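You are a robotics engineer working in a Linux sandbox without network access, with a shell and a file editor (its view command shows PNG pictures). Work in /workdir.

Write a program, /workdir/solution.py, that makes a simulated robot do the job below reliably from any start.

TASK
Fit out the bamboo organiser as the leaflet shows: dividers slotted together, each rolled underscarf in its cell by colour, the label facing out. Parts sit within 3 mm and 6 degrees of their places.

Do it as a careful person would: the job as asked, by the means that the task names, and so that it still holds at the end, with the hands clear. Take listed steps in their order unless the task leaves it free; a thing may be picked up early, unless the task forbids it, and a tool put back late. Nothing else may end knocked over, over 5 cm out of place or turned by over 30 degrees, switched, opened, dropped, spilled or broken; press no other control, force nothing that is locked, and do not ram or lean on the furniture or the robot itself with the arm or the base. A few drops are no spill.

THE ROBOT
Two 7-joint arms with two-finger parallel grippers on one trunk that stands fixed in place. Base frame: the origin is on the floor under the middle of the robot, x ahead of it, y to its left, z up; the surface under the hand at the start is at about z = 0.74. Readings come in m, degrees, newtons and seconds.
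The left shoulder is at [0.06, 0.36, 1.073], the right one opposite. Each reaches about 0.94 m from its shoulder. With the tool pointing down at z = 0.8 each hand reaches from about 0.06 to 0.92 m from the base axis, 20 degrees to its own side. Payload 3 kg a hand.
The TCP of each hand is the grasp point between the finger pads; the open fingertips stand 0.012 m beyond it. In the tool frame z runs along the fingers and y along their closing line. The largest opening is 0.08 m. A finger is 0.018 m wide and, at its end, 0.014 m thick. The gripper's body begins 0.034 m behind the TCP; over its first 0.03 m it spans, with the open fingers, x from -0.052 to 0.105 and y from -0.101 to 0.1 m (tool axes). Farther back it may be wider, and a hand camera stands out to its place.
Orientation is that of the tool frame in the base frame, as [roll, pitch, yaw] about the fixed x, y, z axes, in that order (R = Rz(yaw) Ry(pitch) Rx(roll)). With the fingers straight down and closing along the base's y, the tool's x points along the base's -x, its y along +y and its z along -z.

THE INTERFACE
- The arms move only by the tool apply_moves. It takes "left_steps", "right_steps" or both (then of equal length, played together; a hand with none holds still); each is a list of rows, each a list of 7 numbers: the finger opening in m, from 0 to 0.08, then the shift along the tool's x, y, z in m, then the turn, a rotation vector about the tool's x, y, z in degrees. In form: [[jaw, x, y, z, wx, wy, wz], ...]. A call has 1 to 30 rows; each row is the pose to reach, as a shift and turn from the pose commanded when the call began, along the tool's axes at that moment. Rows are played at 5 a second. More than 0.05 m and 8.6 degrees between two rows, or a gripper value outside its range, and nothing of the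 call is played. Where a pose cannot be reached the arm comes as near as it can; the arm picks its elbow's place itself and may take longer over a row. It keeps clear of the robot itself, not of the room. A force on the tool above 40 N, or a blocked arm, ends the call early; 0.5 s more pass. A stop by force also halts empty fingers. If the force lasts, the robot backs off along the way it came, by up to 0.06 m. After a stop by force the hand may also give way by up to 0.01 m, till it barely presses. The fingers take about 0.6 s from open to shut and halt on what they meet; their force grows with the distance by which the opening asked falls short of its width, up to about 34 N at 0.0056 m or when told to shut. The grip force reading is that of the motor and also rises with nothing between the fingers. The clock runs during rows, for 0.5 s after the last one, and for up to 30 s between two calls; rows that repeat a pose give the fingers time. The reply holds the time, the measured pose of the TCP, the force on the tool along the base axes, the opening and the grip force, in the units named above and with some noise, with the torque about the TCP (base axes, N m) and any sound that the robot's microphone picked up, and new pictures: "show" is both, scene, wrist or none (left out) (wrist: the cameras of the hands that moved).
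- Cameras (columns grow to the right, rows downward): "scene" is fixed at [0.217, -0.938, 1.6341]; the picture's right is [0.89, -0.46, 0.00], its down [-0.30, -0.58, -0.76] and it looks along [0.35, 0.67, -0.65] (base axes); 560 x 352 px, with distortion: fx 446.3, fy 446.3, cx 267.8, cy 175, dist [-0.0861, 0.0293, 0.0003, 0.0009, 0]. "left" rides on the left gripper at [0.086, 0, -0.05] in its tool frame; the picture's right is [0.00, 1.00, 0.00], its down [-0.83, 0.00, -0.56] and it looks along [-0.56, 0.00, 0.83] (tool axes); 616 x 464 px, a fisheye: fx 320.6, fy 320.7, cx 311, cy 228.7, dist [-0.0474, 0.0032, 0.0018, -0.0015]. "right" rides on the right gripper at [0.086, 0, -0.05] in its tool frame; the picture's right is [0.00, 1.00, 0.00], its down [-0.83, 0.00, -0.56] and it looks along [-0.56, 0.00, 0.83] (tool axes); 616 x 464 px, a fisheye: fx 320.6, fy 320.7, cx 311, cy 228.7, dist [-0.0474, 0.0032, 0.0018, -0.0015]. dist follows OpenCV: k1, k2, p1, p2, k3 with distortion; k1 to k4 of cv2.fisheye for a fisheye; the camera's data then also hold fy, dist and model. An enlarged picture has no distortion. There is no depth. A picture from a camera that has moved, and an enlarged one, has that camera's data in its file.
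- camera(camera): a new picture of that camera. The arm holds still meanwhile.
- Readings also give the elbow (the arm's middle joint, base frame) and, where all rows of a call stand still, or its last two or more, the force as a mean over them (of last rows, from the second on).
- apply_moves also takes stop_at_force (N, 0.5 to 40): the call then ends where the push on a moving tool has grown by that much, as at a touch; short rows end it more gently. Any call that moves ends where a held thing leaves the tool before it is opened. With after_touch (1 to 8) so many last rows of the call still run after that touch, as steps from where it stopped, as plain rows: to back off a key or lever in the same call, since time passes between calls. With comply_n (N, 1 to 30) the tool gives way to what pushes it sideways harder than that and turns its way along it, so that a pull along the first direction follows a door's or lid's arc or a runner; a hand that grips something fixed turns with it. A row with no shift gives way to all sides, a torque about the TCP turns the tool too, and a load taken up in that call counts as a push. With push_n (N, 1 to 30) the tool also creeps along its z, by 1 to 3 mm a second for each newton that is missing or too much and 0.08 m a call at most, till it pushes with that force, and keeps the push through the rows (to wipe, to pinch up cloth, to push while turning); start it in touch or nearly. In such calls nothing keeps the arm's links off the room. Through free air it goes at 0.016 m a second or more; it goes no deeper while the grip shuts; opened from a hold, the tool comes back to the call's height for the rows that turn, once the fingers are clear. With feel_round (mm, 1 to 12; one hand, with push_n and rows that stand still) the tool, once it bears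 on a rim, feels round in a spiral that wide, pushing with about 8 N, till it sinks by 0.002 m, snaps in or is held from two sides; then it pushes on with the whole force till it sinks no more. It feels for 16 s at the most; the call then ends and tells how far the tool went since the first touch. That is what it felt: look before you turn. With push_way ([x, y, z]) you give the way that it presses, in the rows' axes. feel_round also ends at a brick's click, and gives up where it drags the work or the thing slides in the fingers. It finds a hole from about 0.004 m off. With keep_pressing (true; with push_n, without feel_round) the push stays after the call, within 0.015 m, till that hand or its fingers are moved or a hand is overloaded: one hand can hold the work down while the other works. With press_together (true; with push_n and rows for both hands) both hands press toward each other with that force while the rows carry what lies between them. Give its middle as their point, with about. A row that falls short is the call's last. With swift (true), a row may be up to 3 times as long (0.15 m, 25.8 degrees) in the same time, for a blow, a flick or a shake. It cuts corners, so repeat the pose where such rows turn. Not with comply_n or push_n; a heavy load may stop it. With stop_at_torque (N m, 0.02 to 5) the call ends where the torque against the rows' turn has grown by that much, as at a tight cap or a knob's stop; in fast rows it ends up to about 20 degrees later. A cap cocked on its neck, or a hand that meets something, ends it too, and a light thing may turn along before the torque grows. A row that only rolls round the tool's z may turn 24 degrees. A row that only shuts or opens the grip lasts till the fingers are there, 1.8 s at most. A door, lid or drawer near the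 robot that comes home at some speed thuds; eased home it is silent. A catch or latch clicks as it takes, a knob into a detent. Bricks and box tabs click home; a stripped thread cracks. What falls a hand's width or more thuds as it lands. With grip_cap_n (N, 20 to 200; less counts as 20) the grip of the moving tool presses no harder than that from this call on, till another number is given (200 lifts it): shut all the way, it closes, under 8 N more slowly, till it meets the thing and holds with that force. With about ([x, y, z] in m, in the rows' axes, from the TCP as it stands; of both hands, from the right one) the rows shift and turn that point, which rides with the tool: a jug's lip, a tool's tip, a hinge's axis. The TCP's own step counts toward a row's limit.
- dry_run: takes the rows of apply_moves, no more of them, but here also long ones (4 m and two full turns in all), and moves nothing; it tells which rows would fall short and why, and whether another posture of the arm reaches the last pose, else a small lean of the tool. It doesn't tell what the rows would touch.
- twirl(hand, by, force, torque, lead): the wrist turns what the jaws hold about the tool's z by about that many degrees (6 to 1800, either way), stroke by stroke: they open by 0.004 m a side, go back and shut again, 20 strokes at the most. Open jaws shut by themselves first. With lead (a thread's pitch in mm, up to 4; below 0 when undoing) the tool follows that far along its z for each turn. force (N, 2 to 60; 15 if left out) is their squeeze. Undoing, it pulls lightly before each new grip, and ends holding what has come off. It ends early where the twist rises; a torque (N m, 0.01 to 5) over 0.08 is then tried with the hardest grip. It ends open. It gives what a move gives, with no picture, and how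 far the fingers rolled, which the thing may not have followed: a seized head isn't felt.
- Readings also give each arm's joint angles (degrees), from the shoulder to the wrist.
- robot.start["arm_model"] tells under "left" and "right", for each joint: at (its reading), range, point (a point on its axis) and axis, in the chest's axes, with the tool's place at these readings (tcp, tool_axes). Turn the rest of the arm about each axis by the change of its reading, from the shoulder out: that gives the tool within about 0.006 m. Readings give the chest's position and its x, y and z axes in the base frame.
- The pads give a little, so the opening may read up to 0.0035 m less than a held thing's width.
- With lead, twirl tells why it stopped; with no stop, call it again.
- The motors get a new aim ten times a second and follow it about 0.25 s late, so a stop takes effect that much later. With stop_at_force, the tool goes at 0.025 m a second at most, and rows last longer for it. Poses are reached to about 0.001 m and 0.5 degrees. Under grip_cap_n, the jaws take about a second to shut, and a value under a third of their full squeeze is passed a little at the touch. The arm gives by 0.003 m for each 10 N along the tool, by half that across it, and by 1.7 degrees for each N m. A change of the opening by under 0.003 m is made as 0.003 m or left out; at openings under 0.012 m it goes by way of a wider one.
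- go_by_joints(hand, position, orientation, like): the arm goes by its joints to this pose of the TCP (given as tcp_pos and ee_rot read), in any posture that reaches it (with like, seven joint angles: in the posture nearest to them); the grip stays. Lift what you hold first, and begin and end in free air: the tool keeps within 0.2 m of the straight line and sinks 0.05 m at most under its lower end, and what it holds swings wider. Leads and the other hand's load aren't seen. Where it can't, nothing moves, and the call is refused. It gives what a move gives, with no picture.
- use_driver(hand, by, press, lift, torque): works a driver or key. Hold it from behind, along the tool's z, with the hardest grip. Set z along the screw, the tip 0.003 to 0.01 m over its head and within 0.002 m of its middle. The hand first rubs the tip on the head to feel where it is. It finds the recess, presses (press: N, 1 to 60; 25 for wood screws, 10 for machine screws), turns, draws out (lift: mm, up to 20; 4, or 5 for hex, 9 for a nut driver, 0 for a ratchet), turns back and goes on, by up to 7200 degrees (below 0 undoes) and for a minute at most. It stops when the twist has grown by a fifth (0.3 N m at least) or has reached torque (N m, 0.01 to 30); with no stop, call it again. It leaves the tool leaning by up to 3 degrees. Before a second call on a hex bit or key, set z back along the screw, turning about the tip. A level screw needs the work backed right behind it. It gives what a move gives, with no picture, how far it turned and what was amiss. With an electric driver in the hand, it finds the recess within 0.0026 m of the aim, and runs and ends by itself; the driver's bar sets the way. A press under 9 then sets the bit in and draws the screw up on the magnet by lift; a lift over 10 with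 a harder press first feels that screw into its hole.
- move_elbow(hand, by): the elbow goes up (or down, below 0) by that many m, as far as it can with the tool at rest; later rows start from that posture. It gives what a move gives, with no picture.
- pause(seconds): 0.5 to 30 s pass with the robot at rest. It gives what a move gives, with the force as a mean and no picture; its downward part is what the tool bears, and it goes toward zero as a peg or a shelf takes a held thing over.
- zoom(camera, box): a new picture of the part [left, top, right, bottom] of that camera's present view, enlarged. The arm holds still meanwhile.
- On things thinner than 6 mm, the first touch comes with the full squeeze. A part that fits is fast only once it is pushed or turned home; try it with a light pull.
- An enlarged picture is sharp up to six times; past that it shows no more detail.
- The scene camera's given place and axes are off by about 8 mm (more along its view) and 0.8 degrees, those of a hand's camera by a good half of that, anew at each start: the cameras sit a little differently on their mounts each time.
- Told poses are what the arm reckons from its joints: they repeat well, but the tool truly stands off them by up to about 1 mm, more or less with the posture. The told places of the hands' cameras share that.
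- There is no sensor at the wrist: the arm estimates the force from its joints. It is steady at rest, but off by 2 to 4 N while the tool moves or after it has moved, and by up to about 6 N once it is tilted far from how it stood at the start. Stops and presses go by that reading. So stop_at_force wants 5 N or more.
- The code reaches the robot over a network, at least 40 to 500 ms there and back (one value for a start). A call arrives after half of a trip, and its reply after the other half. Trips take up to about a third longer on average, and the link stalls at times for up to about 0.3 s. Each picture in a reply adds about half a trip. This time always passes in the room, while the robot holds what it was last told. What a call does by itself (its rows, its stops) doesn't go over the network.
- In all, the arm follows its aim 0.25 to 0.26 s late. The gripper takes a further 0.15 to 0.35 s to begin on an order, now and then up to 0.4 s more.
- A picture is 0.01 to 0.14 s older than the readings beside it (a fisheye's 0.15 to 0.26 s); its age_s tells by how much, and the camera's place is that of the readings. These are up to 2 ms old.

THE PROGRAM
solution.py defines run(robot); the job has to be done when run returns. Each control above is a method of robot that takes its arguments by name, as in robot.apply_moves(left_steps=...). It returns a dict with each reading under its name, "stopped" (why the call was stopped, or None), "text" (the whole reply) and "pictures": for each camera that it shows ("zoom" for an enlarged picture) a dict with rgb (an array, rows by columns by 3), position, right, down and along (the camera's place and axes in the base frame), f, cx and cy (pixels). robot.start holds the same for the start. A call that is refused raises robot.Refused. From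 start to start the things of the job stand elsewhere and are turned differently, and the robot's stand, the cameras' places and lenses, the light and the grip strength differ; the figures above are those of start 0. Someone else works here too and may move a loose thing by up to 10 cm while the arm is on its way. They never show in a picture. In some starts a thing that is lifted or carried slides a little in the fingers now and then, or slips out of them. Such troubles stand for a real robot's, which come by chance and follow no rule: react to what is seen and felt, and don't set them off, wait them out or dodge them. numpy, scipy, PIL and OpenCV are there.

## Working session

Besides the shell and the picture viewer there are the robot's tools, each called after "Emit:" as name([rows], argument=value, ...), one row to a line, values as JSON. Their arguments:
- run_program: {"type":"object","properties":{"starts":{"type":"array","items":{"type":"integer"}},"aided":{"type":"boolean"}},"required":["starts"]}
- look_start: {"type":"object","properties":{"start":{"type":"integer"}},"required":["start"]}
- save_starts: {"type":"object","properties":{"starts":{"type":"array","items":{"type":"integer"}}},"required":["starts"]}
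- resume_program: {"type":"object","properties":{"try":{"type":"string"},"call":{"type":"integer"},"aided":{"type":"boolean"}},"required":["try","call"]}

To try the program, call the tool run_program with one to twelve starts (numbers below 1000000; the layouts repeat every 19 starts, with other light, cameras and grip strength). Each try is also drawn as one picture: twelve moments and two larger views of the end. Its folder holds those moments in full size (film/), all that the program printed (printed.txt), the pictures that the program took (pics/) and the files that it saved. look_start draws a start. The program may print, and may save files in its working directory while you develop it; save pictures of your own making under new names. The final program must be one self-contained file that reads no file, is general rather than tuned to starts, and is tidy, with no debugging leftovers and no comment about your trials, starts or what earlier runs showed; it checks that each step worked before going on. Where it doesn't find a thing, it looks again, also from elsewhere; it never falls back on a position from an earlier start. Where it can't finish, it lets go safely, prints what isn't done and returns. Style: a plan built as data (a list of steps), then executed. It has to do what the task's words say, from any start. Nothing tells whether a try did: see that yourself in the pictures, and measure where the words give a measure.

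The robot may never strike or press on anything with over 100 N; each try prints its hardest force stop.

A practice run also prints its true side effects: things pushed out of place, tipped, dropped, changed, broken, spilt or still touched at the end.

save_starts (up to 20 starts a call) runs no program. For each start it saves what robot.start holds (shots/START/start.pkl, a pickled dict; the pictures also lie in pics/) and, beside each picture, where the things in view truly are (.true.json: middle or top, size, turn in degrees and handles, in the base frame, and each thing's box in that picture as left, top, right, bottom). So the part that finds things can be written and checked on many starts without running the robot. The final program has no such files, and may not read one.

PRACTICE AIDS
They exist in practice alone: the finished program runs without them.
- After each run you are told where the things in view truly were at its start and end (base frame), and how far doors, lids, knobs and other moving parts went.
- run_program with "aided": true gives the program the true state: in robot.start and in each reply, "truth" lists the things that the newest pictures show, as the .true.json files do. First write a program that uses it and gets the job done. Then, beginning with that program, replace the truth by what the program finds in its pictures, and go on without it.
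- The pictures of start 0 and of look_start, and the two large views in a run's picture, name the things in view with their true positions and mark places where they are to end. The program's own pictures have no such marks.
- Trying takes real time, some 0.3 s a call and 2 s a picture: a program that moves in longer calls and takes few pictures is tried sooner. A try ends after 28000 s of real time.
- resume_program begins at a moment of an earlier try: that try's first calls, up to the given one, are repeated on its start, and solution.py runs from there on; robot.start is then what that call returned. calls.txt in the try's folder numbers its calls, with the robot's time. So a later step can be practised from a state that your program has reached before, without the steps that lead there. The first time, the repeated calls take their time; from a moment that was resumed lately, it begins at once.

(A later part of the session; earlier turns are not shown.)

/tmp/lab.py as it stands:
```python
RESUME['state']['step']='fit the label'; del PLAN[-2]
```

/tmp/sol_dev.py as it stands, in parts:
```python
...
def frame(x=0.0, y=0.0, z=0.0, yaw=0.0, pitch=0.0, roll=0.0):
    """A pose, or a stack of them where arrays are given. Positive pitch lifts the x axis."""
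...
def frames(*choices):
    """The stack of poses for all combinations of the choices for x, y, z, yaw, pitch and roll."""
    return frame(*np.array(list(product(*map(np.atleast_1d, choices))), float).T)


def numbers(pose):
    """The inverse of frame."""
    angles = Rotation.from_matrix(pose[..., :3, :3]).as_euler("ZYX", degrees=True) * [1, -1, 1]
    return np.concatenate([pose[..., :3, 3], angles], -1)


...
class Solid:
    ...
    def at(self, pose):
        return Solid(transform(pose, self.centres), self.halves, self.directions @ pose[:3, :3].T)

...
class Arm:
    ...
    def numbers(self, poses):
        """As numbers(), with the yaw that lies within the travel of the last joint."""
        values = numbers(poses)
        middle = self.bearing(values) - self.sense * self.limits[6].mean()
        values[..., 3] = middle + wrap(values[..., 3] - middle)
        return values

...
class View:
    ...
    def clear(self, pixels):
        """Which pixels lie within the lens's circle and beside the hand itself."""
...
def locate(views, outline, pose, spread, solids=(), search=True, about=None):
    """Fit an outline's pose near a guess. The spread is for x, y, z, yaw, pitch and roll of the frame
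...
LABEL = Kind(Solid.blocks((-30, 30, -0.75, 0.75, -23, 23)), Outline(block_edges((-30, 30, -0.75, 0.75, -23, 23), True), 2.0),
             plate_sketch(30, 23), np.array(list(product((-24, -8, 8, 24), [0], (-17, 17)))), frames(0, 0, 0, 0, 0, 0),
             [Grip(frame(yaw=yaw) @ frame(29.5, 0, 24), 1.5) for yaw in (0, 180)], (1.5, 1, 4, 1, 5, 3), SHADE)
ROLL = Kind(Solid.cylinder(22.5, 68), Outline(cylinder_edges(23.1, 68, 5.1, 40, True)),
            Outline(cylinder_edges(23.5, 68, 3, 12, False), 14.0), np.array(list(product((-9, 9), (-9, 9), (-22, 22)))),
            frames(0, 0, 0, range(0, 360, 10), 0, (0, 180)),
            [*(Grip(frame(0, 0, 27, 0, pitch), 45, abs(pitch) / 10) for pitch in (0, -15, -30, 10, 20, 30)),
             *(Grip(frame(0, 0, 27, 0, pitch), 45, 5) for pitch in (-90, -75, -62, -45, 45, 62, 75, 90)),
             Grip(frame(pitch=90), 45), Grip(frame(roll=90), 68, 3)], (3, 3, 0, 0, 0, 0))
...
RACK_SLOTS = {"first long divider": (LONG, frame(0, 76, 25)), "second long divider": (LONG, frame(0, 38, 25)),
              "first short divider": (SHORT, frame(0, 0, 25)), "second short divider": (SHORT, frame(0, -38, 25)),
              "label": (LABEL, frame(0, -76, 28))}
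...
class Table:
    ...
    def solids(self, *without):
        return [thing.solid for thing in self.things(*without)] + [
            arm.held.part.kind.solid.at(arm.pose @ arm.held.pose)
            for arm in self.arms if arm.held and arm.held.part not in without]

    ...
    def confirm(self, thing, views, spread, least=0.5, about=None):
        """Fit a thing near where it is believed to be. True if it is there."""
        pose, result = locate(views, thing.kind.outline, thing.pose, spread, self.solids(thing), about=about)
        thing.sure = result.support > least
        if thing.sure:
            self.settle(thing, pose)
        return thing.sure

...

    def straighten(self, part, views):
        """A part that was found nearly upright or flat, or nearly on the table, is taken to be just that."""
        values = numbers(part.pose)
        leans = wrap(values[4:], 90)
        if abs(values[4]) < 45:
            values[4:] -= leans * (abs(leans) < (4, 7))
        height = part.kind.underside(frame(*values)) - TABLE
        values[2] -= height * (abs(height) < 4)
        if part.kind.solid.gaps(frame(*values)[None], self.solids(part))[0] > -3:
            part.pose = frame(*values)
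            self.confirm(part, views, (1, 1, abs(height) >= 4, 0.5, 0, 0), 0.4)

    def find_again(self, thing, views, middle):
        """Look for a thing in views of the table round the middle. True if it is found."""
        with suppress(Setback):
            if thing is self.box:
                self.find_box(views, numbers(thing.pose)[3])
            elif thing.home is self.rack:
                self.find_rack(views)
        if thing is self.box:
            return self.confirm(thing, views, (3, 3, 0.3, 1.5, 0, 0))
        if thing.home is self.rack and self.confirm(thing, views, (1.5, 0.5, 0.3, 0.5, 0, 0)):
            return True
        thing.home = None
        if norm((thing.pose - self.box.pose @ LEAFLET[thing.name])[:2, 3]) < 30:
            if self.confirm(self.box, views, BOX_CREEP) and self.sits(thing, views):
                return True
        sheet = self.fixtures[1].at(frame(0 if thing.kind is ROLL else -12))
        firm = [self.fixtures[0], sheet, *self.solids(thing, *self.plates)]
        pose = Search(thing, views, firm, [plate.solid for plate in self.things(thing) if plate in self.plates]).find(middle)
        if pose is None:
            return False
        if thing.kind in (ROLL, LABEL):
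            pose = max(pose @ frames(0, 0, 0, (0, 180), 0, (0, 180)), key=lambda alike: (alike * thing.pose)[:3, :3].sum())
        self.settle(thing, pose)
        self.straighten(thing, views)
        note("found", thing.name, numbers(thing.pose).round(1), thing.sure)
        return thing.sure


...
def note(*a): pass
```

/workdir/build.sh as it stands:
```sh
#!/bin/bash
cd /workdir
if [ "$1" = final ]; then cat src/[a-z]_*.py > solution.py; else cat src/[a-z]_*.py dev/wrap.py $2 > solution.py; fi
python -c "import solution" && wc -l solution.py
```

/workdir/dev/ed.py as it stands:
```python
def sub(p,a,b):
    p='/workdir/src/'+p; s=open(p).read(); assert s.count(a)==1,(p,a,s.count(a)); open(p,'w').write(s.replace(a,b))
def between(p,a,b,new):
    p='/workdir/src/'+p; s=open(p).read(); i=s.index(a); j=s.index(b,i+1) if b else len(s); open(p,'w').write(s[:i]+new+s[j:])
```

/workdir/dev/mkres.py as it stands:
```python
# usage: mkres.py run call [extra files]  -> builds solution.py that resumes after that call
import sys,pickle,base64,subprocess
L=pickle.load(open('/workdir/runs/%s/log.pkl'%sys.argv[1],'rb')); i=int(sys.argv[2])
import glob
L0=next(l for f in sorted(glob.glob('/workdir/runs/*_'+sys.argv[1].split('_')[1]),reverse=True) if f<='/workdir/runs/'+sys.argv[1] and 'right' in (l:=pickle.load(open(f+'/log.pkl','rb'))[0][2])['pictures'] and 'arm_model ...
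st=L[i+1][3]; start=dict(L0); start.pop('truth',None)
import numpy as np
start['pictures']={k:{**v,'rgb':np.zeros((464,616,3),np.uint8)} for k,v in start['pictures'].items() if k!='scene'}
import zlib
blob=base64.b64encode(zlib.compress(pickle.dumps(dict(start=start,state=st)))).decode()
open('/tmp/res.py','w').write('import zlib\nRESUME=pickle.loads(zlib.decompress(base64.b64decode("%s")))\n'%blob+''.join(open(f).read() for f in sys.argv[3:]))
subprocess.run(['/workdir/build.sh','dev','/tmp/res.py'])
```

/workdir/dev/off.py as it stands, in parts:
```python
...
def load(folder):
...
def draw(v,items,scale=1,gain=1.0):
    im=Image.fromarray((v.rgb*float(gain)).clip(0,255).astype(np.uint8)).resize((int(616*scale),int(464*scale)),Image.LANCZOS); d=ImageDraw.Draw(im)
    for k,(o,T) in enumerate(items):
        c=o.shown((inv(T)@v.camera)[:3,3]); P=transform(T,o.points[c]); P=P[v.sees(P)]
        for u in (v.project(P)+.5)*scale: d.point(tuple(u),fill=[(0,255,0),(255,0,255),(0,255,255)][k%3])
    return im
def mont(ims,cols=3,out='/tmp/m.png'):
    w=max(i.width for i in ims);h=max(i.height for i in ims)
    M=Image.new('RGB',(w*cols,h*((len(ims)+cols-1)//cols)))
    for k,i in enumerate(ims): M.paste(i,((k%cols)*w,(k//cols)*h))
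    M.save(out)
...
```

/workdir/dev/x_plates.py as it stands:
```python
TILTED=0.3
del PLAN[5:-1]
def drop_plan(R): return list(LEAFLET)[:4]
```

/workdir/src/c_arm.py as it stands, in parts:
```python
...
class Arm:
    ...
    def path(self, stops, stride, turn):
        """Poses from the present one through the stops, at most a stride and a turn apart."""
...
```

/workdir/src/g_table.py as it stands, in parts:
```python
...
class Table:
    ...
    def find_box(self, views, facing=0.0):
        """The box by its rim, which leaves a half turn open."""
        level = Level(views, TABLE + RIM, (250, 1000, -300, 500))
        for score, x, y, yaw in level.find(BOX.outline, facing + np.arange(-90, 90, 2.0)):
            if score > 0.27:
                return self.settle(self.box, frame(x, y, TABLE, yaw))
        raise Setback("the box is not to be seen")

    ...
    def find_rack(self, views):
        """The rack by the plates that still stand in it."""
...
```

Emit:
resume_program(try="028_start95", call=304, aided=true)

```text
start 95: the program ran to its end; ended at 923 s after 49 calls; force stops 0; side effects: none; picture: runs/029_start95/film.png
truly, at the start (base frame, m): bamboo organiser middle [0.65, 0.07, 0.765], turned 163.0 degrees; long divider middle [0.574, 0.407, 0.765], turned -3.0 degrees; short divider middle [0.57, 0.331, 0.765], turned -3.0 degrees; long divider middle [0.572, 0.369, 0.765], turned -3.0 degrees; short divider middle [0.568, 0.294, 0.765], turned -3.0 degrees; label card middle [0.566, 0.256, 0.768], turned -3.0 degrees; rolled underscarf middle [0.617, -0.222, 0.774], turned 69.0 degrees; rolled underscarf middle [0.884, -0.285, 0.774], turned -144.0 degrees; rolled underscarf middle [0.457, -0.083, 0.774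], turned -155.0 degrees; rolled underscarf middle [0.754, -0.134, 0.774], turned -22.0 degrees; rolled underscarf middle [0.39, -0.292, 0.774], turned 158.0 degrees; rolled underscarf middle [0.663, -0.109, 0.774], turned -28.0 degrees; rolled underscarf middle [0.427, -0.163, 0.774], turned -180.0 degrees; rolled underscarf middle [0.577, -0.298, 0.774], turned 164.0 degrees; rolled underscarf middle [0.574, -0.147, 0.774], turned 79.0 degrees; divider rack middle [0.57, 0.331, 0.748], turned -93.0 degrees
truly, at the end (base frame, m): bamboo organiser middle [0.65, 0.069, 0.765], turned 163.0 degrees; long divider middle [0.657, 0.093, 0.768], turned -17.0 degrees; short divider middle [0.679, 0.057, 0.768], turned -107.0 degrees; long divider middle [0.641, 0.04, 0.768], turned 163.0 degrees; short divider middle [0.618, 0.076, 0.768], turned 73.0 degrees; label card middle [0.676, 0.153, 0.775], turned 163.0 degrees; rolled underscarf middle [0.617, -0.222, 0.774], turned 69.0 degrees; rolled underscarf middle [0.884, -0.285, 0.774], turned -144.0 degrees; rolled underscarf middle [0.457, -0.083, 0.774], turned -155.0 degrees; rolled underscarf middle [0.754, -0.134, 0.774], turned -22.0 degrees; rolled underscarf middle [0.39, -0.292, 0.774], turned 158.0 degrees; rolled underscarf middle [0.663, -0.109, 0.774], turned -28.0 degrees; rolled underscarf middle [0.427, -0.163, 0.774], turned -180.0 degrees; rolled underscarf middle [0.577, -0.298, 0.774], turned 164.0 degrees; rolled underscarf middle [0.574, -0.147, 0.774], turned 79.0 degrees; short arm middle [0.524, -0.415, 0.754], turned 0.0 degrees
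#3 fit the label: the label is not where it was
#14 fit the label: the label is not where it was
#49 All parts are seen to sit in their places.
#49 cpu 15 real 63
```

```bash
cd /workdir/dev; cat ../runs/029_start95/notes.txt; python mkres.py 026_start94 95 /tmp/lab.py
```

```text
#12 cand (0.099, [565.0, 257.0, 769.0, -3.0, -1.0, 151.0]) 0.19
#12 found label [564.8 256.6 768.5  -2.8  -0.  -29.2] True
#23 cand (0.112, [564.0, 255.0, 771.0, -3.0, -1.0, -30.0]) 0.19
#23 found label [564.6 255.2 770.4  -3.1  -0.  -30.2] True
#48 check label 0.72 182 [-0.7 -0.4 -0.4 -0.1  0.9  0.2]
1696 solution.py
```

Emit:
resume_program(try="026_start94", call=143, aided=true)

```text
start 94: the program ran to its end; ended at 811 s after 194 calls; force stops 0; side effects: none; picture: runs/030_start94/film.png
truly, at the start (base frame, m): bamboo organiser middle [0.6, 0.063, 0.765], turned -98.0 degrees; long divider middle [0.686, 0.407, 0.765], turned -16.0 degrees; short divider middle [0.666, 0.334, 0.765], turned -16.0 degrees; long divider middle [0.676, 0.37, 0.765], turned -16.0 degrees; short divider middle [0.655, 0.297, 0.765], turned -16.0 degrees; label card middle [0.645, 0.26, 0.768], turned -16.0 degrees; rolled underscarf middle [0.576, -0.19, 0.774], turned 106.0 degrees; rolled underscarf middle [0.804, -0.311, 0.774], turned 98.0 degrees; rolled underscarf middle [0.474, -0.151, 0.774], turned -134.0 degrees; rolled underscarf middle [0.699, -0.1, 0.774], turned -13.0 degrees; rolled underscarf middle [0.542, -0.361, 0.774], turned -62.0 degrees; rolled underscarf middle [0.607, -0.115, 0.774], turned 65.0 degrees; rolled underscarf middle [0.327, -0.102, 0.774], turned 171.0 degrees; rolled underscarf middle [0.615, -0.314, 0.774], turned -14.0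 degrees; rolled underscarf middle [0.672, -0.192, 0.774], turned 103.0 degrees; divider rack middle [0.666, 0.334, 0.748], turned -106.0 degrees
truly, at the end (base frame, m): bamboo organiser middle [0.601, 0.062, 0.765], turned -97.0 degrees; long divider middle [0.577, 0.066, 0.768], turned -97.0 degrees; short divider middle [0.608, 0.094, 0.768], turned -7.0 degrees; long divider middle [0.631, 0.059, 0.768], turned -97.0 degrees; short divider middle [0.6, 0.031, 0.768], turned -7.0 degrees; label card middle [0.514, 0.074, 0.775], turned -98.0 degrees; rolled underscarf middle [0.576, -0.19, 0.774], turned 106.0 degrees; rolled underscarf middle [0.804, -0.311, 0.774], turned 98.0 degrees; rolled underscarf middle [0.474, -0.151, 0.774], turned -134.0 degrees; rolled underscarf middle [0.699, -0.1, 0.774], turned -13.0 degrees; rolled underscarf middle [0.542, -0.361, 0.774], turned -62.0 degrees; rolled underscarf middle [0.607, -0.115, 0.774], turned 65.0 degrees; rolled underscarf middle [0.327, -0.102, 0.774], turned 171.0 degrees; rolled underscarf middle [0.615, -0.314, 0.774], turned -14.0 degrees; rolled underscarf middle [0.672, -0.192, 0.774], turned 103.0 degrees; short arm middle [0.524, -0.415, 0.754], turned 0.0 degrees
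#2 fit the label: the label is not where it was
#11 fit the label: neither hand can bring the label to its place
#69 fit the label: the label is nowhere to be seen
#102 fit the label: neither hand can bring the label to its place
#131 fit the label: neither hand can bring the label to its place
#194 All parts are seen to sit in their places.
#194 cpu 126 real 322
```

```bash
cd /workdir/dev; cat ../runs/030_start94/notes.txt
```

```text
#11 cand (0.132, [769.0, 122.0, 791.0, 135.0, 43.0, 123.0]) 0.24
#11 found label [769.1 121.7 791.6 -45.  -42.5  57.1] True
#19 cand 0.17
#27 cand 0.19
#35 cand 0.12
#43 cand 0.26
#51 cand 0.21
#61 cand 0.15
#69 cand 0.14
#78 cand 0.16
#86 cand 0.19
#94 cand 0.13
#102 cand (0.131, [776.0, 174.0, 786.0, 105.0, 22.0, -39.0]) 0.27
#102 found label [776.6 174.1 785.7 -74.7 -22.1  39.4] True
#110 cand 0.14
#118 cand 0.13
#131 cand (0.076, [948.0, 530.0, 759.0, 8.0, -9.0, -139.0]) 0.15
#131 found label [948.4 526.7 762.5   7.9  -9.3  40.7] True
#139 cand 0.16
#147 cand 0.16
#155 cand 0.16
#163 cand 0.17
#171 cand (0.182, [644.0, 261.0, 773.0, 161.0, 4.0, 32.0]) 0.21
#171 found label [644.  261.3 772.7 -17.9  -0.  -31.6] True
#191 check label 0.63 189 [-0.5 -0.4  1.7 -0.4  0.3 -1.4]
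```

```bash
cd /workdir/dev; cat > /tmp/e1.py <<'E'
from ed import *
sub('g_table.py','''        if thing.home is self.rack and self.confirm(thing, views, (1.5, 0.5, 0.3, 0.5, 0, 0)):
            return True
''','''        if thing.home is self.rack and self.leans_in_slot(thing, views):
            return True
''')
sub('g_table.py','''    def straighten(self''','''    def leans_in_slot(self, plate, views):
        """Whether the plate is seen in its slot of the rack, where it may have been knocked aslant."""
        spread, pivot = (2, 0.7, 0.5, 0.7, 0, 2), self.rack.pose @ RACK_SLOTS[plate.name][1] @ frame(z=-15)
        fits = [locate(views, plate.kind.outline, pose, spread, self.solids(plate), about=pose)
                for pose in pivot @ frames(0, 0, 0, 0, 0, (0, -8, 8, -16, 16)) @ frame(z=15)]
        note("lean", plate.name, [(round(r.support, 2), numbers(inv(pivot) @ p).round(1).tolist()) for p, r in fits])
        pose, result = max(fits, key=lambda pair: pair[1].support)
        plate.pose, plate.sure = pose, result.support > 0.45
        return plate.sure

    def straighten(self''')
sub('g_table.py','''        sheet = self.fixtures[1].at(frame(0 if thing.kind is ROLL else -12))
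        firm = [self.fixtures[0], sheet, *self.solids(thing, *self.plates)]
''','''        top, sheet, *walls = self.fixtures
        firm = [top, sheet.at(frame(0 if thing.kind is ROLL else -25)), *walls, *self.solids(thing, *self.plates)]
''')
E
PYTHONPATH=. python /tmp/e1.py; cat > t55.py <<'E'
from off import *
import sol_dev
sol_dev.note=lambda *a: print('   ',*a)
for run,base,ids in (('029_start95','020_start95',range(4,13)),('030_start94','020_start94',range(3,12))):
    f='/workdir/runs/'+run; L=pickle.load(open(f+'/log.pkl','rb')); L[0]=pickle.load(open('/workdir/runs/'+base+'/log.pkl','rb'))[0]
    d=at.__defaults__[0]; d.clear(); d[f]=L
    ids=[i for i in ids if L[i][2].get('pictures')]; job,_=at(f,ids[0]); views=[]
    for i in ids:
        j,v=at(f,i); v.arm=getattr(job,v.arm.side); views.append(v)
    T=job.table; p=T.parts['label']; print(run,ids,numbers(T.rack.pose),p.home and p.home.name,[(t['centre'],t['yaw'],t['tilt']) for t in views[0].truth if 'label' in t['name'] or 'rack' in t['name']])
    print(T.find_again(p,views,p.pose[:2,3]),numbers(p.pose),numbers(T.rack.pose))
    mont([draw(v,[(LABEL.outline,p.pose)],2,150/np.percentile(v.rgb,95)).crop((450,250,800,550)) for v in views],4,'/tmp/m%s.png'%run[-2:])
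mont([Image.open('/tmp/m95.png'),Image.open('/tmp/m94.png')],1)
E
python -W ignore t55.py
```

```text
029_start95 [6, 8, 10, 12] [568.93 332.02 740.    -2.89  -0.     0.  ] rack [([0.566, 0.26, 0.767], -3.0, 15), ([0.57, 0.331, 0.748], -93.0, 0)]
    lean label [(0.5, [-0.1, -1.4, 14.8, -0.2, -0.0, -0.1]), (0.3, [0.5, 2.6, 14.6, -0.1, 0.0, -10.0]), (0.58, [-0.1, -1.5, 15.1, -0.5, -0.1, 0.7]), (0.3, [0.4, 2.5, 14.6, -0.1, 0.0, -10.6]), (0.42, [-0.2, -3.1, 14.8, -0.1, -0.0, 11.6])]
True [565.59 266.97 768.1   -3.31  -0.06   0.67] [569.56 344.35 740.    -2.85  -0.     0.  ]
030_start94 [5, 7, 9, 11] [665.61 332.85 740.   -15.95  -0.     0.  ] rack [([0.647, 0.265, 0.767], -16.0, 15), ([0.666, 0.334, 0.748], -106.0, 0)]
    lean label [(0.53, [0.8, -0.8, 14.8, 0.0, -0.0, 0.9]), (0.5, [0.9, 0.2, 14.2, 0.1, -0.0, -1.0]), (0.42, [0.8, -2.7, 15.1, 0.3, 0.0, 11.2]), (0.35, [1.0, 2.3, 14.2, 0.2, -0.0, -10.2]), (0.39, [0.7, -3.2, 14.5, -0.1, -0.0, 15.4])]
True [649.01 270.73 767.78 -15.69  -0.     0.89] [668.99 344.93 740.   -15.7   -0.     0.  ]
```

View /tmp/m.png

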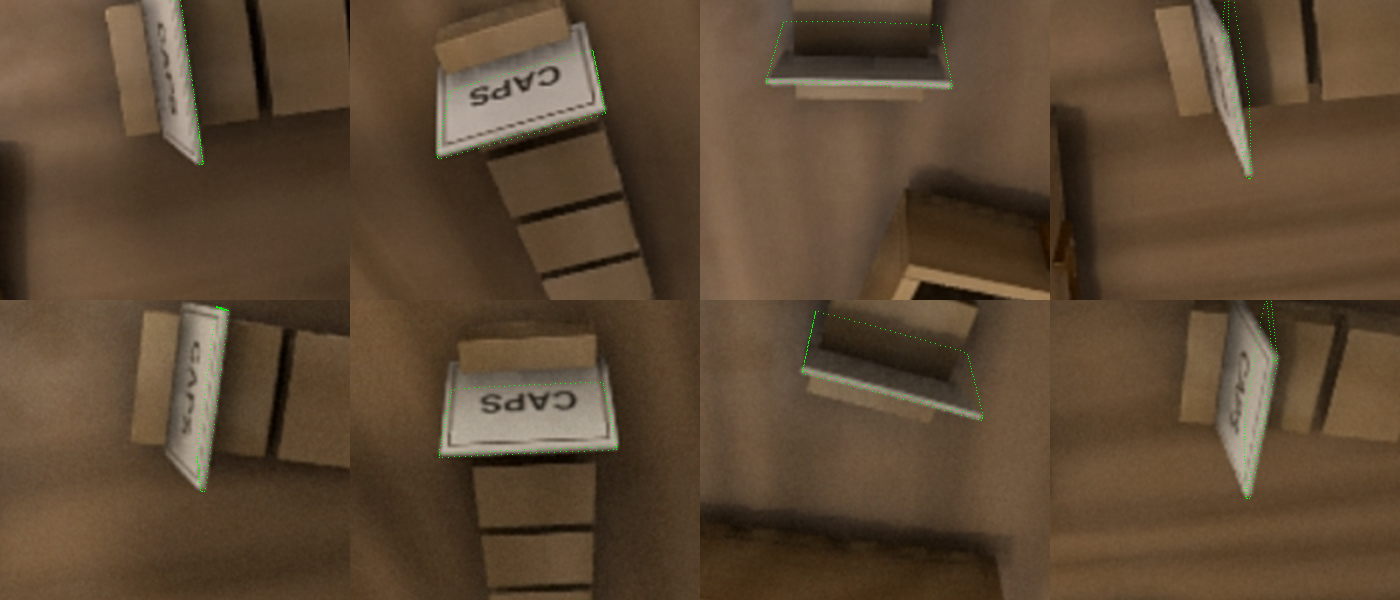

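```bash
cd /workdir/dev; cat > /tmp/e1.py <<'E'
from ed import *
between('g_table.py','''        with suppress(Setback):
            if thing is self.box:''','''        thing.home = None''','''        if thing is self.box:
            with suppress(Setback):
                self.find_box(views, numbers(thing.pose)[3])
            return self.confirm(thing, views, (3, 3, 0.3, 1.5, 0, 0))
        if thing.home is self.rack and not self.leans_in_slot(thing, views):
            with suppress(Setback):
                self.find_rack(views)
                self.leans_in_slot(thing, views)
        if thing.sure:
            return True
''')
E
PYTHONPATH=. python /tmp/e1.py; sed -i 's/print(T.find_again/p.sure=False; print(T.find_again/' t55.py; python -W ignore t55.py
```

```text
029_start95 [6, 8, 10, 12] [568.93 332.02 740.    -2.89  -0.     0.  ] rack [([0.566, 0.26, 0.767], -3.0, 15), ([0.57, 0.331, 0.748], -93.0, 0)]
    lean label [(0.47, [-0.3, 1.5, 15.5, -0.0, -0.0, -6.7]), (0.51, [-0.3, 1.8, 14.7, 0.3, -0.0, -7.9]), (0.24, [-0.2, -0.8, 14.9, -0.3, -0.0, 5.8]), (0.72, [-0.1, 4.5, 14.3, -0.4, 0.1, -15.5]), (0.24, [-0.2, -3.3, 14.8, -0.1, -0.0, 14.2])]
True [565.2  260.57 767.32  -3.33   0.12 -15.53] [568.93 332.02 740.    -2.89  -0.     0.  ]
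030_start94 [5, 7, 9, 11] [665.61 332.85 740.   -15.95  -0.     0.  ] rack [([0.647, 0.265, 0.767], -16.0, 15), ([0.666, 0.334, 0.748], -106.0, 0)]
    lean label [(0.42, [0.8, 1.5, 14.7, -0.1, -0.0, -4.6]), (0.46, [0.8, 2.3, 14.9, 0.1, -0.0, -7.3]), (0.4, [1.1, -1.8, 14.9, 0.1, 0.0, 5.7]), (0.68, [0.9, 5.1, 14.7, 0.0, -0.0, -16.6]), (0.24, [1.1, -5.4, 14.1, 0.2, 0.1, 20.1])]
True [646.95 264.42 767.74 -15.95  -0.   -16.57] [665.61 332.85 740.   -15.95  -0.     0.  ]
```

View /tmp/m.png

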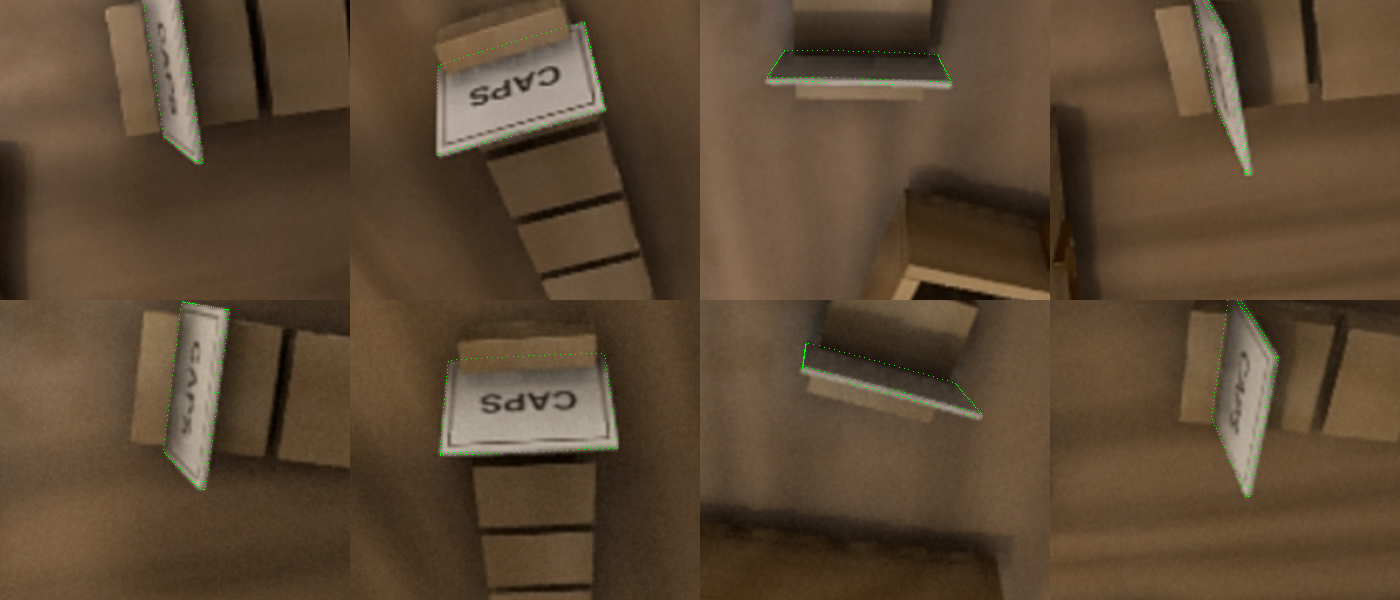

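```bash
cd /workdir; sed -i 's/result.support > 0.45\n        return plate.sure//' src/g_table.py; python - <<'E'
import sys; sys.path.insert(0,'/workdir/dev')
from ed import *
sub('g_table.py','plate.pose, plate.sure = pose, result.support > 0.45','plate.pose, plate.sure = pose, result.support > 0.5')
E
printf 'TILTED=0.3\ndel PLAN[-2]\ndel PLAN[5:-2]\ndef drop_plan(R): return list(LEAFLET)[:4]\n' > dev/x_plates.py; cat dev/drop.py dev/x_plates.py > /tmp/x.py; ./build.sh dev /tmp/x.py
```

```text
1737 solution.py
```

Emit:
run_program(starts=[96,97,98,99,100,101], aided=true)

```text
start 96: the program ran to its end; ended at 524 s after 223 calls; force stops 0; side effects: none; picture: runs/031_start96/film.png
truly, at the start (base frame, m): bamboo organiser middle [0.572, 0.045, 0.765], turned -8.0 degrees; long divider middle [0.586, 0.351, 0.765], turned 28.0 degrees; short divider middle [0.621, 0.284, 0.765], turned 28.0 degrees; long divider middle [0.604, 0.318, 0.765], turned 28.0 degrees; short divider middle [0.639, 0.25, 0.765], turned 28.0 degrees; label card middle [0.657, 0.217, 0.768], turned 28.0 degrees; rolled underscarf middle [0.659, -0.215, 0.774], turned 97.0 degrees; rolled underscarf middle [0.757, -0.242, 0.774], turned 52.0 degrees; rolled underscarf middle [0.466, -0.113, 0.774], turned -78.0 degrees; rolled underscarf middle [0.737, 0.069, 0.774], turned 160.0 degrees; rolled underscarf middle [0.559, -0.34, 0.774], turned 2.0 degrees; rolled underscarf middle [0.751, -0.126, 0.774], turned 52.0 degrees; rolled underscarf middle [0.501, -0.192, 0.774], turned 7.0 degrees; rolled underscarf middle [0.708, -0.326, 0.774], turned 59.0 degrees; rolled underscarf middle [0.883, -0.183, 0.774], turned 112.0 degrees; divider rack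 middle [0.621, 0.284, 0.748], turned -62.0 degrees
truly, at the end (base frame, m): bamboo organiser middle [0.573, 0.042, 0.765], turned -8.0 degrees; long divider middle [0.569, 0.018, 0.768], turned -8.0 degrees; short divider middle [0.542, 0.05, 0.768], turned -98.0 degrees; long divider middle [0.577, 0.072, 0.768], turned -8.0 degrees; short divider middle [0.605, 0.041, 0.768], turned -98.0 degrees; label card middle [0.561, -0.044, 0.775], turned -8.0 degrees; rolled underscarf middle [0.659, -0.215, 0.774], turned 97.0 degrees; rolled underscarf middle [0.757, -0.242, 0.774], turned 52.0 degrees; rolled underscarf middle [0.466, -0.113, 0.774], turned -78.0 degrees; rolled underscarf middle [0.737, 0.069, 0.774], turned 160.0 degrees; rolled underscarf middle [0.559, -0.34, 0.774], turned 2.0 degrees; rolled underscarf middle [0.751, -0.126, 0.774], turned 52.0 degrees; rolled underscarf middle [0.501, -0.192, 0.774], turned 7.0 degrees; rolled underscarf middle [0.708, -0.326, 0.774], turned 59.0 degrees; rolled underscarf middle [0.883, -0.183, 0.774], turned 112.0 degrees
#40 fit the second long divider: the second long divider is no longer between the fingers
#107 fit the first long divider: the first long divider is no longer between the fingers
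#140 fit the second short divider: the second short divider is no longer between the fingers
#173 fit the first short divider: the first short divider is no longer between the fingers
#223 All parts are seen to sit in their places.
#223 cpu 55 real 518

start 97: the program ran to its end; ended at 422 s after 181 calls; force stops 0; side effects: none; picture: runs/031_start97/film.png
truly, at the start (base frame, m): bamboo organiser middle [0.71, 0.11, 0.765], turned -41.0 degrees; long divider middle [0.724, 0.464, 0.765], turned -8.0 degrees; short divider middle [0.713, 0.388, 0.765], turned -8.0 degrees; long divider middle [0.719, 0.426, 0.765], turned -8.0 degrees; short divider middle [0.708, 0.351, 0.765], turned -8.0 degrees; label card middle [0.703, 0.313, 0.768], turned -8.0 degrees; rolled underscarf middle [0.709, -0.186, 0.774], turned 77.0 degrees; rolled underscarf middle [0.846, -0.275, 0.774], turned 139.0 degrees; rolled underscarf middle [0.509, 0.012, 0.774], turned -163.0 degrees; rolled underscarf middle [0.79, -0.085, 0.774], turned -116.0 degrees; rolled underscarf middle [0.594, -0.228, 0.774], turned 140.0 degrees; rolled underscarf middle [0.662, -0.111, 0.774], turned 64.0 degrees; rolled underscarf middle [0.468, -0.086, 0.774], turned 60.0 degrees; rolled underscarf middle [0.683, -0.284, 0.774], turned -69.0 degrees; rolled underscarf middle [0.81, -0.179, 0.774], turned 82.0 degrees; short arm middle [0.624, -0.365, 0.754], turned 0.0 degrees
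truly, at the end (base frame, m): bamboo organiser middle [0.712, 0.109, 0.765], turned -41.0 degrees; long divider middle [0.695, 0.09, 0.768], turned 139.0 degrees; short divider middle [0.713, 0.388, 0.765], turned -8.0 degrees; long divider middle [0.731, 0.131, 0.768], turned -41.0 degrees; short divider middle [0.66, -0.034, 0.742], turned -25.0 degrees; label card middle [0.703, 0.313, 0.768], turned -8.0 degrees; rolled underscarf middle [0.709, -0.186, 0.774], turned 77.0 degrees; rolled underscarf middle [0.846, -0.275, 0.774], turned 139.0 degrees; rolled underscarf middle [0.509, 0.012, 0.774], turned -163.0 degrees; rolled underscarf middle [0.79, -0.085, 0.774], turned -116.0 degrees; rolled underscarf middle [0.594, -0.228, 0.774], turned 140.0 degrees; rolled underscarf middle [0.662, -0.111, 0.774], turned 64.0 degrees; rolled underscarf middle [0.468, -0.086, 0.774], turned 60.0 degrees; rolled underscarf middle [0.683, -0.284, 0.774], turned -69.0 degrees; rolled underscarf middle [0.81, -0.179, 0.774], turned 82.0 degrees
#40 fit the second long divider: the second long divider is no longer between the fingers
#73 fit the first long divider: the first long divider is no longer between the fingers
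#88 fit the first long divider: the fingers did not get hold of the first long divider
#103 fit the first long divider: the fingers did not get hold of the first long divider
#151 fit the second short divider: the second short divider is no longer between the fingers
#174 fit the second short divider: there is no clear way for the left hand
#174 fit the second short divider: there is no clear way for the left hand
#174 fit the second short divider: there is no clear way for the left hand
#174 fit the second short divider: there is no clear way for the left hand
#174 fit the second short divider: there is no clear way for the left hand
#181 Not done: fit the second short divider; fit the first short divider; fit the label; clear the hands
#181 cpu 57 real 406

start 98: the program ran to its end; ended at 498 s after 192 calls; force stops 0; side effects: none; picture: runs/031_start98/film.png
truly, at the start (base frame, m): bamboo organiser middle [0.665, 0.054, 0.765], turned -14.0 degrees; long divider middle [0.681, 0.4, 0.765], turned 20.0 degrees; short divider middle [0.708, 0.329, 0.765], turned 20.0 degrees; long divider middle [0.694, 0.365, 0.765], turned 20.0 degrees; short divider middle [0.721, 0.293, 0.765], turned 20.0 degrees; label card middle [0.734, 0.258, 0.768], turned 20.0 degrees; rolled underscarf middle [0.684, -0.252, 0.774], turned 77.0 degrees; rolled underscarf middle [0.764, -0.357, 0.774], turned 82.0 degrees; rolled underscarf middle [0.565, -0.164, 0.774], turned 165.0 degrees; rolled underscarf middle [0.8, -0.136, 0.774], turned -132.0 degrees; rolled underscarf middle [0.569, -0.347, 0.774], turned 73.0 degrees; rolled underscarf middle [0.656, -0.127, 0.774], turned 2.0 degrees; rolled underscarf middle [0.569, -0.241, 0.774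], turned -19.0 degrees; rolled underscarf middle [0.659, -0.348, 0.774], turned 1.0 degrees; rolled underscarf middle [0.796, -0.231, 0.774], turned 110.0 degrees; divider rack middle [0.708, 0.329, 0.748], turned -70.0 degrees
truly, at the end (base frame, m): bamboo organiser middle [0.666, 0.054, 0.765], turned -14.0 degrees; long divider middle [0.659, 0.03, 0.768], turned -14.0 degrees; short divider middle [0.4, -0.08, 0.76], turned 0.0 degrees; long divider middle [0.673, 0.083, 0.768], turned 166.0 degrees; short divider middle [0.769, 0.231, 0.742], turned 28.0 degrees; label card middle [0.744, 0.265, 0.767], turned 20.0 degrees; rolled underscarf middle [0.684, -0.252, 0.774], turned 77.0 degrees; rolled underscarf middle [0.764, -0.357, 0.774], turned 82.0 degrees; rolled underscarf middle [0.565, -0.164, 0.774], turned 165.0 degrees; rolled underscarf middle [0.8, -0.136, 0.774], turned -132.0 degrees; rolled underscarf middle [0.569, -0.347, 0.774], turned 73.0 degrees; rolled underscarf middle [0.656, -0.127, 0.774], turned 2.0 degrees; rolled underscarf middle [0.569, -0.241, 0.774], turned -19.0 degrees; rolled underscarf middle [0.659, -0.348, 0.774], turned 1.0 degrees; rolled underscarf middle [0.796, -0.231, 0.774], turned 110.0 degrees
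#40 fit the second long divider: the second long divider is no longer between the fingers
#104 fit the first long divider: the first long divider is no longer between the fingers
#138 fit the second short divider: the second short divider is no longer between the fingers
#158 fit the second short divider: neither hand can bring the second short divider to its place
#167 fit the second short divider: neither hand can bring the second short divider to its place
#175 fit the second short divider: neither hand can bring the second short divider to its place
#183 fit the second short divider: neither hand can bring the second short divider to its place
#191 fit the second short divider: neither hand can bring the second short divider to its place
#192 Not done: fit the second short divider; fit the first short divider; fit the label; clear the hands
#192 cpu 77 real 480

start 99: the program ran to its end; ended at 521 s after 222 calls; force stops 0; side effects: none; picture: runs/031_start99/film.png
truly, at the start (base frame, m): bamboo organiser middle [0.707, 0.126, 0.765], turned -76.0 degrees; long divider middle [0.661, 0.429, 0.765], turned -22.0 degrees; short divider middle [0.632, 0.359, 0.765], turned -22.0 degrees; long divider middle [0.647, 0.394, 0.765], turned -22.0 degrees; short divider middle [0.618, 0.324, 0.765], turned -22.0 degrees; label card middle [0.603, 0.288, 0.768], turned -22.0 degrees; rolled underscarf middle [0.631, -0.13, 0.774], turned -92.0 degrees; rolled underscarf middle [0.825, -0.272, 0.774], turned 154.0 degrees; rolled underscarf middle [0.466, -0.021, 0.774], turned 97.0 degrees; rolled underscarf middle [0.787, -0.064, 0.774], turned -155.0 degrees; rolled underscarf middle [0.638, -0.296, 0.774], turned -114.0 degrees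; rolled underscarf middle [0.63, -0.045, 0.774], turned -132.0 degrees; rolled underscarf middle [0.5, -0.141, 0.774], turned 128.0 degrees; rolled underscarf middle [0.722, -0.253, 0.774], turned 85.0 degrees; rolled underscarf middle [0.78, -0.137, 0.774], turned 91.0 degrees; short arm middle [0.624, -0.365, 0.754], turned 0.0 degrees
truly, at the end (base frame, m): bamboo organiser middle [0.709, 0.123, 0.765], turned -75.0 degrees; long divider middle [0.685, 0.117, 0.768], turned -75.0 degrees; short divider middle [0.703, 0.155, 0.768], turned 15.0 degrees; long divider middle [0.738, 0.131, 0.768], turned -75.0 degrees; short divider middle [0.719, 0.093, 0.768], turned 15.0 degrees; label card middle [0.625, 0.1, 0.775], turned -75.0 degrees; rolled underscarf middle [0.631, -0.13, 0.774], turned -92.0 degrees; rolled underscarf middle [0.825, -0.272, 0.774], turned 154.0 degrees; rolled underscarf middle [0.466, -0.021, 0.774], turned 97.0 degrees; rolled underscarf middle [0.787, -0.064, 0.774], turned -155.0 degrees; rolled underscarf middle [0.638, -0.296, 0.774], turned -114.0 degrees; rolled underscarf middle [0.63, -0.045, 0.774], turned -132.0 degrees; rolled underscarf middle [0.5, -0.141, 0.774], turned 128.0 degrees; rolled underscarf middle [0.722, -0.253, 0.774], turned 85.0 degrees; rolled underscarf middle [0.78, -0.137, 0.774], turned 91.0 degrees
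#37 fit the second long divider: the second long divider is no longer between the fingers
#71 fit the first long divider: the first long divider is no longer between the fingers
#132 fit the first short divider: the first short divider is no longer between the fingers
#192 fit the label: the fingers did not get hold of the label
#222 All parts are seen to sit in their places.
#222 cpu 48 real 522

start 100: the program ran to its end; ended at 713 s after 287 calls; force stops 0; side effects: none; picture: runs/031_start100/film.png
truly, at the start (base frame, m): bamboo organiser middle [0.714, 0.072, 0.765], turned -24.0 degrees; long divider middle [0.725, 0.385, 0.765], turned -12.0 degrees; short divider middle [0.709, 0.311, 0.765], turned -12.0 degrees; long divider middle [0.717, 0.348, 0.765], turned -12.0 degrees; short divider middle [0.701, 0.274, 0.765], turned -12.0 degrees; label card middle [0.693, 0.237, 0.768], turned -12.0 degrees; rolled underscarf middle [0.587, -0.245, 0.774], turned 91.0 degrees; rolled underscarf middle [0.844, -0.279, 0.774], turned 155.0 degrees; rolled underscarf middle [0.412, -0.015, 0.774], turned 32.0 degrees; rolled underscarf middle [0.798, -0.103, 0.774], turned -111.0 degrees; rolled underscarf middle [0.568, -0.342, 0.774], turned -134.0 degrees; rolled underscarf middle [0.655, -0.138, 0.774], turned -50.0 degrees; rolled underscarf middle [0.508, -0.16, 0.774], turned -33.0 degrees; rolled underscarf middle [0.715, -0.29, 0.774], turned 27.0 degrees; rolled underscarf middle [0.753, -0.183, 0.774], turned 141.0 degrees; short arm middle [0.574, -0.415, 0.754], turned 0.0 degrees
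truly, at the end (base frame, m): bamboo organiser middle [0.74, 0.05, 0.765], turned -18.0 degrees; long divider middle [0.733, 0.026, 0.768], turned -18.0 degrees; short divider middle [0.709, 0.311, 0.765], turned -12.0 degrees; long divider middle [0.439, 0.16, 0.76], turned -18.0 degrees; short divider middle [0.701, 0.274, 0.765], turned -12.0 degrees; label card middle [0.693, 0.237, 0.768], turned -12.0 degrees; rolled underscarf middle [0.587, -0.245, 0.774], turned 91.0 degrees; rolled underscarf middle [0.844, -0.279, 0.774], turned 155.0 degrees; rolled underscarf middle [0.412, -0.015, 0.774], turned 32.0 degrees; rolled underscarf middle [0.798, -0.103, 0.774], turned -111.0 degrees; rolled underscarf middle [0.568, -0.342, 0.774], turned -134.0 degrees; rolled underscarf middle [0.655, -0.138, 0.774], turned -50.0 degrees; rolled underscarf middle [0.508, -0.16, 0.774], turned -33.0 degrees; rolled underscarf middle [0.715, -0.29, 0.774], turned 27.0 degrees; rolled underscarf middle [0.753, -0.183, 0.774], turned 141.0 degrees
#43 fit the second long divider: the second long divider is no longer between the fingers
#61 fit the first long divider: the first long divider is no longer between the fingers
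#106 fit the first long divider: the first long divider does not go in
#149 fit the first long divider: the first long divider does not go in
#192 fit the first long divider: the first long divider does not go in
#235 fit the first long divider: the first long divider does not go in
#278 fit the first long divider: the first long divider does not go in
#287 Not done: fit the first long divider; fit the second short divider; fit the first short divider; fit the label; clear the hands
#287 cpu 27 real 629

start 101: the program ran to its end; ended at 482 s after 194 calls; force stops 0; side effects: none; picture: runs/031_start101/film.png
truly, at the start (base frame, m): bamboo organiser middle [0.709, 0.055, 0.765], turned 150.0 degrees; long divider middle [0.698, 0.411, 0.765], turned 8.0 degrees; short divider middle [0.709, 0.336, 0.765], turned 8.0 degrees; long divider middle [0.703, 0.373, 0.765], turned 8.0 degrees; short divider middle [0.714, 0.298, 0.765], turned 8.0 degrees; label card middle [0.719, 0.261, 0.768], turned 8.0 degrees; rolled underscarf middle [0.682, -0.215, 0.774], turned 91.0 degrees; rolled underscarf middle [0.829, -0.301, 0.774], turned -105.0 degrees; rolled underscarf middle [0.502, -0.12, 0.774], turned -92.0 degrees; rolled underscarf middle [0.776, -0.124, 0.774], turned 24.0 degrees; rolled underscarf middle [0.492, -0.225, 0.774], turned -97.0 degrees; rolled underscarf middle [0.63, -0.123, 0.774], turned -74.0 degrees; rolled underscarf middle [0.582, -0.211, 0.774], turned 20.0 degrees; rolled underscarf middle [0.605, -0.297, 0.774], turned -119.0 degrees; rolled underscarf middle [0.808, -0.197, 0.774], turned -1.0 degrees; divider rack middle [0.709, 0.336, 0.748], turned -82.0 degrees
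truly, at the end (base frame, m): bamboo organiser middle [0.71, 0.054, 0.765], turned 150.0 degrees; long divider middle [0.722, 0.076, 0.768], turned 150.0 degrees; short divider middle [0.709, 0.336, 0.765], turned 8.0 degrees; long divider middle [0.695, 0.028, 0.768], turned 150.0 degrees; short divider middle [0.749, 0.174, 0.742], turned -18.0 degrees; label card middle [0.719, 0.261, 0.768], turned 8.0 degrees; rolled underscarf middle [0.682, -0.215, 0.774], turned 91.0 degrees; rolled underscarf middle [0.829, -0.301, 0.774], turned -105.0 degrees; rolled underscarf middle [0.502, -0.12, 0.774], turned -92.0 degrees; rolled underscarf middle [0.776, -0.124, 0.774], turned 24.0 degrees; rolled underscarf middle [0.492, -0.225, 0.774], turned -97.0 degrees; rolled underscarf middle [0.63, -0.123, 0.774], turned -74.0 degrees; rolled underscarf middle [0.582, -0.211, 0.774], turned 20.0 degrees; rolled underscarf middle [0.605, -0.297, 0.774], turned -119.0 degrees; rolled underscarf middle [0.808, -0.197, 0.774], turned -1.0 degrees
#38 fit the second long divider: the second long divider is no longer between the fingers
#86 fit the first long divider: the first long divider is no longer between the fingers
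#152 fit the second short divider: the second short divider is no longer between the fingers
#161 fit the second short divider: neither hand can bring the second short divider to its place
#169 fit the second short divider: neither hand can bring the second short divider to its place
#177 fit the second short divider: neither hand can bring the second short divider to its place
#185 fit the second short divider: neither hand can bring the second short divider to its place
#193 fit the second short divider: neither hand can bring the second short divider to its place
#194 Not done: fit the second short divider; fit the first short divider; fit the label; clear the hands
#194 cpu 79 real 502
```

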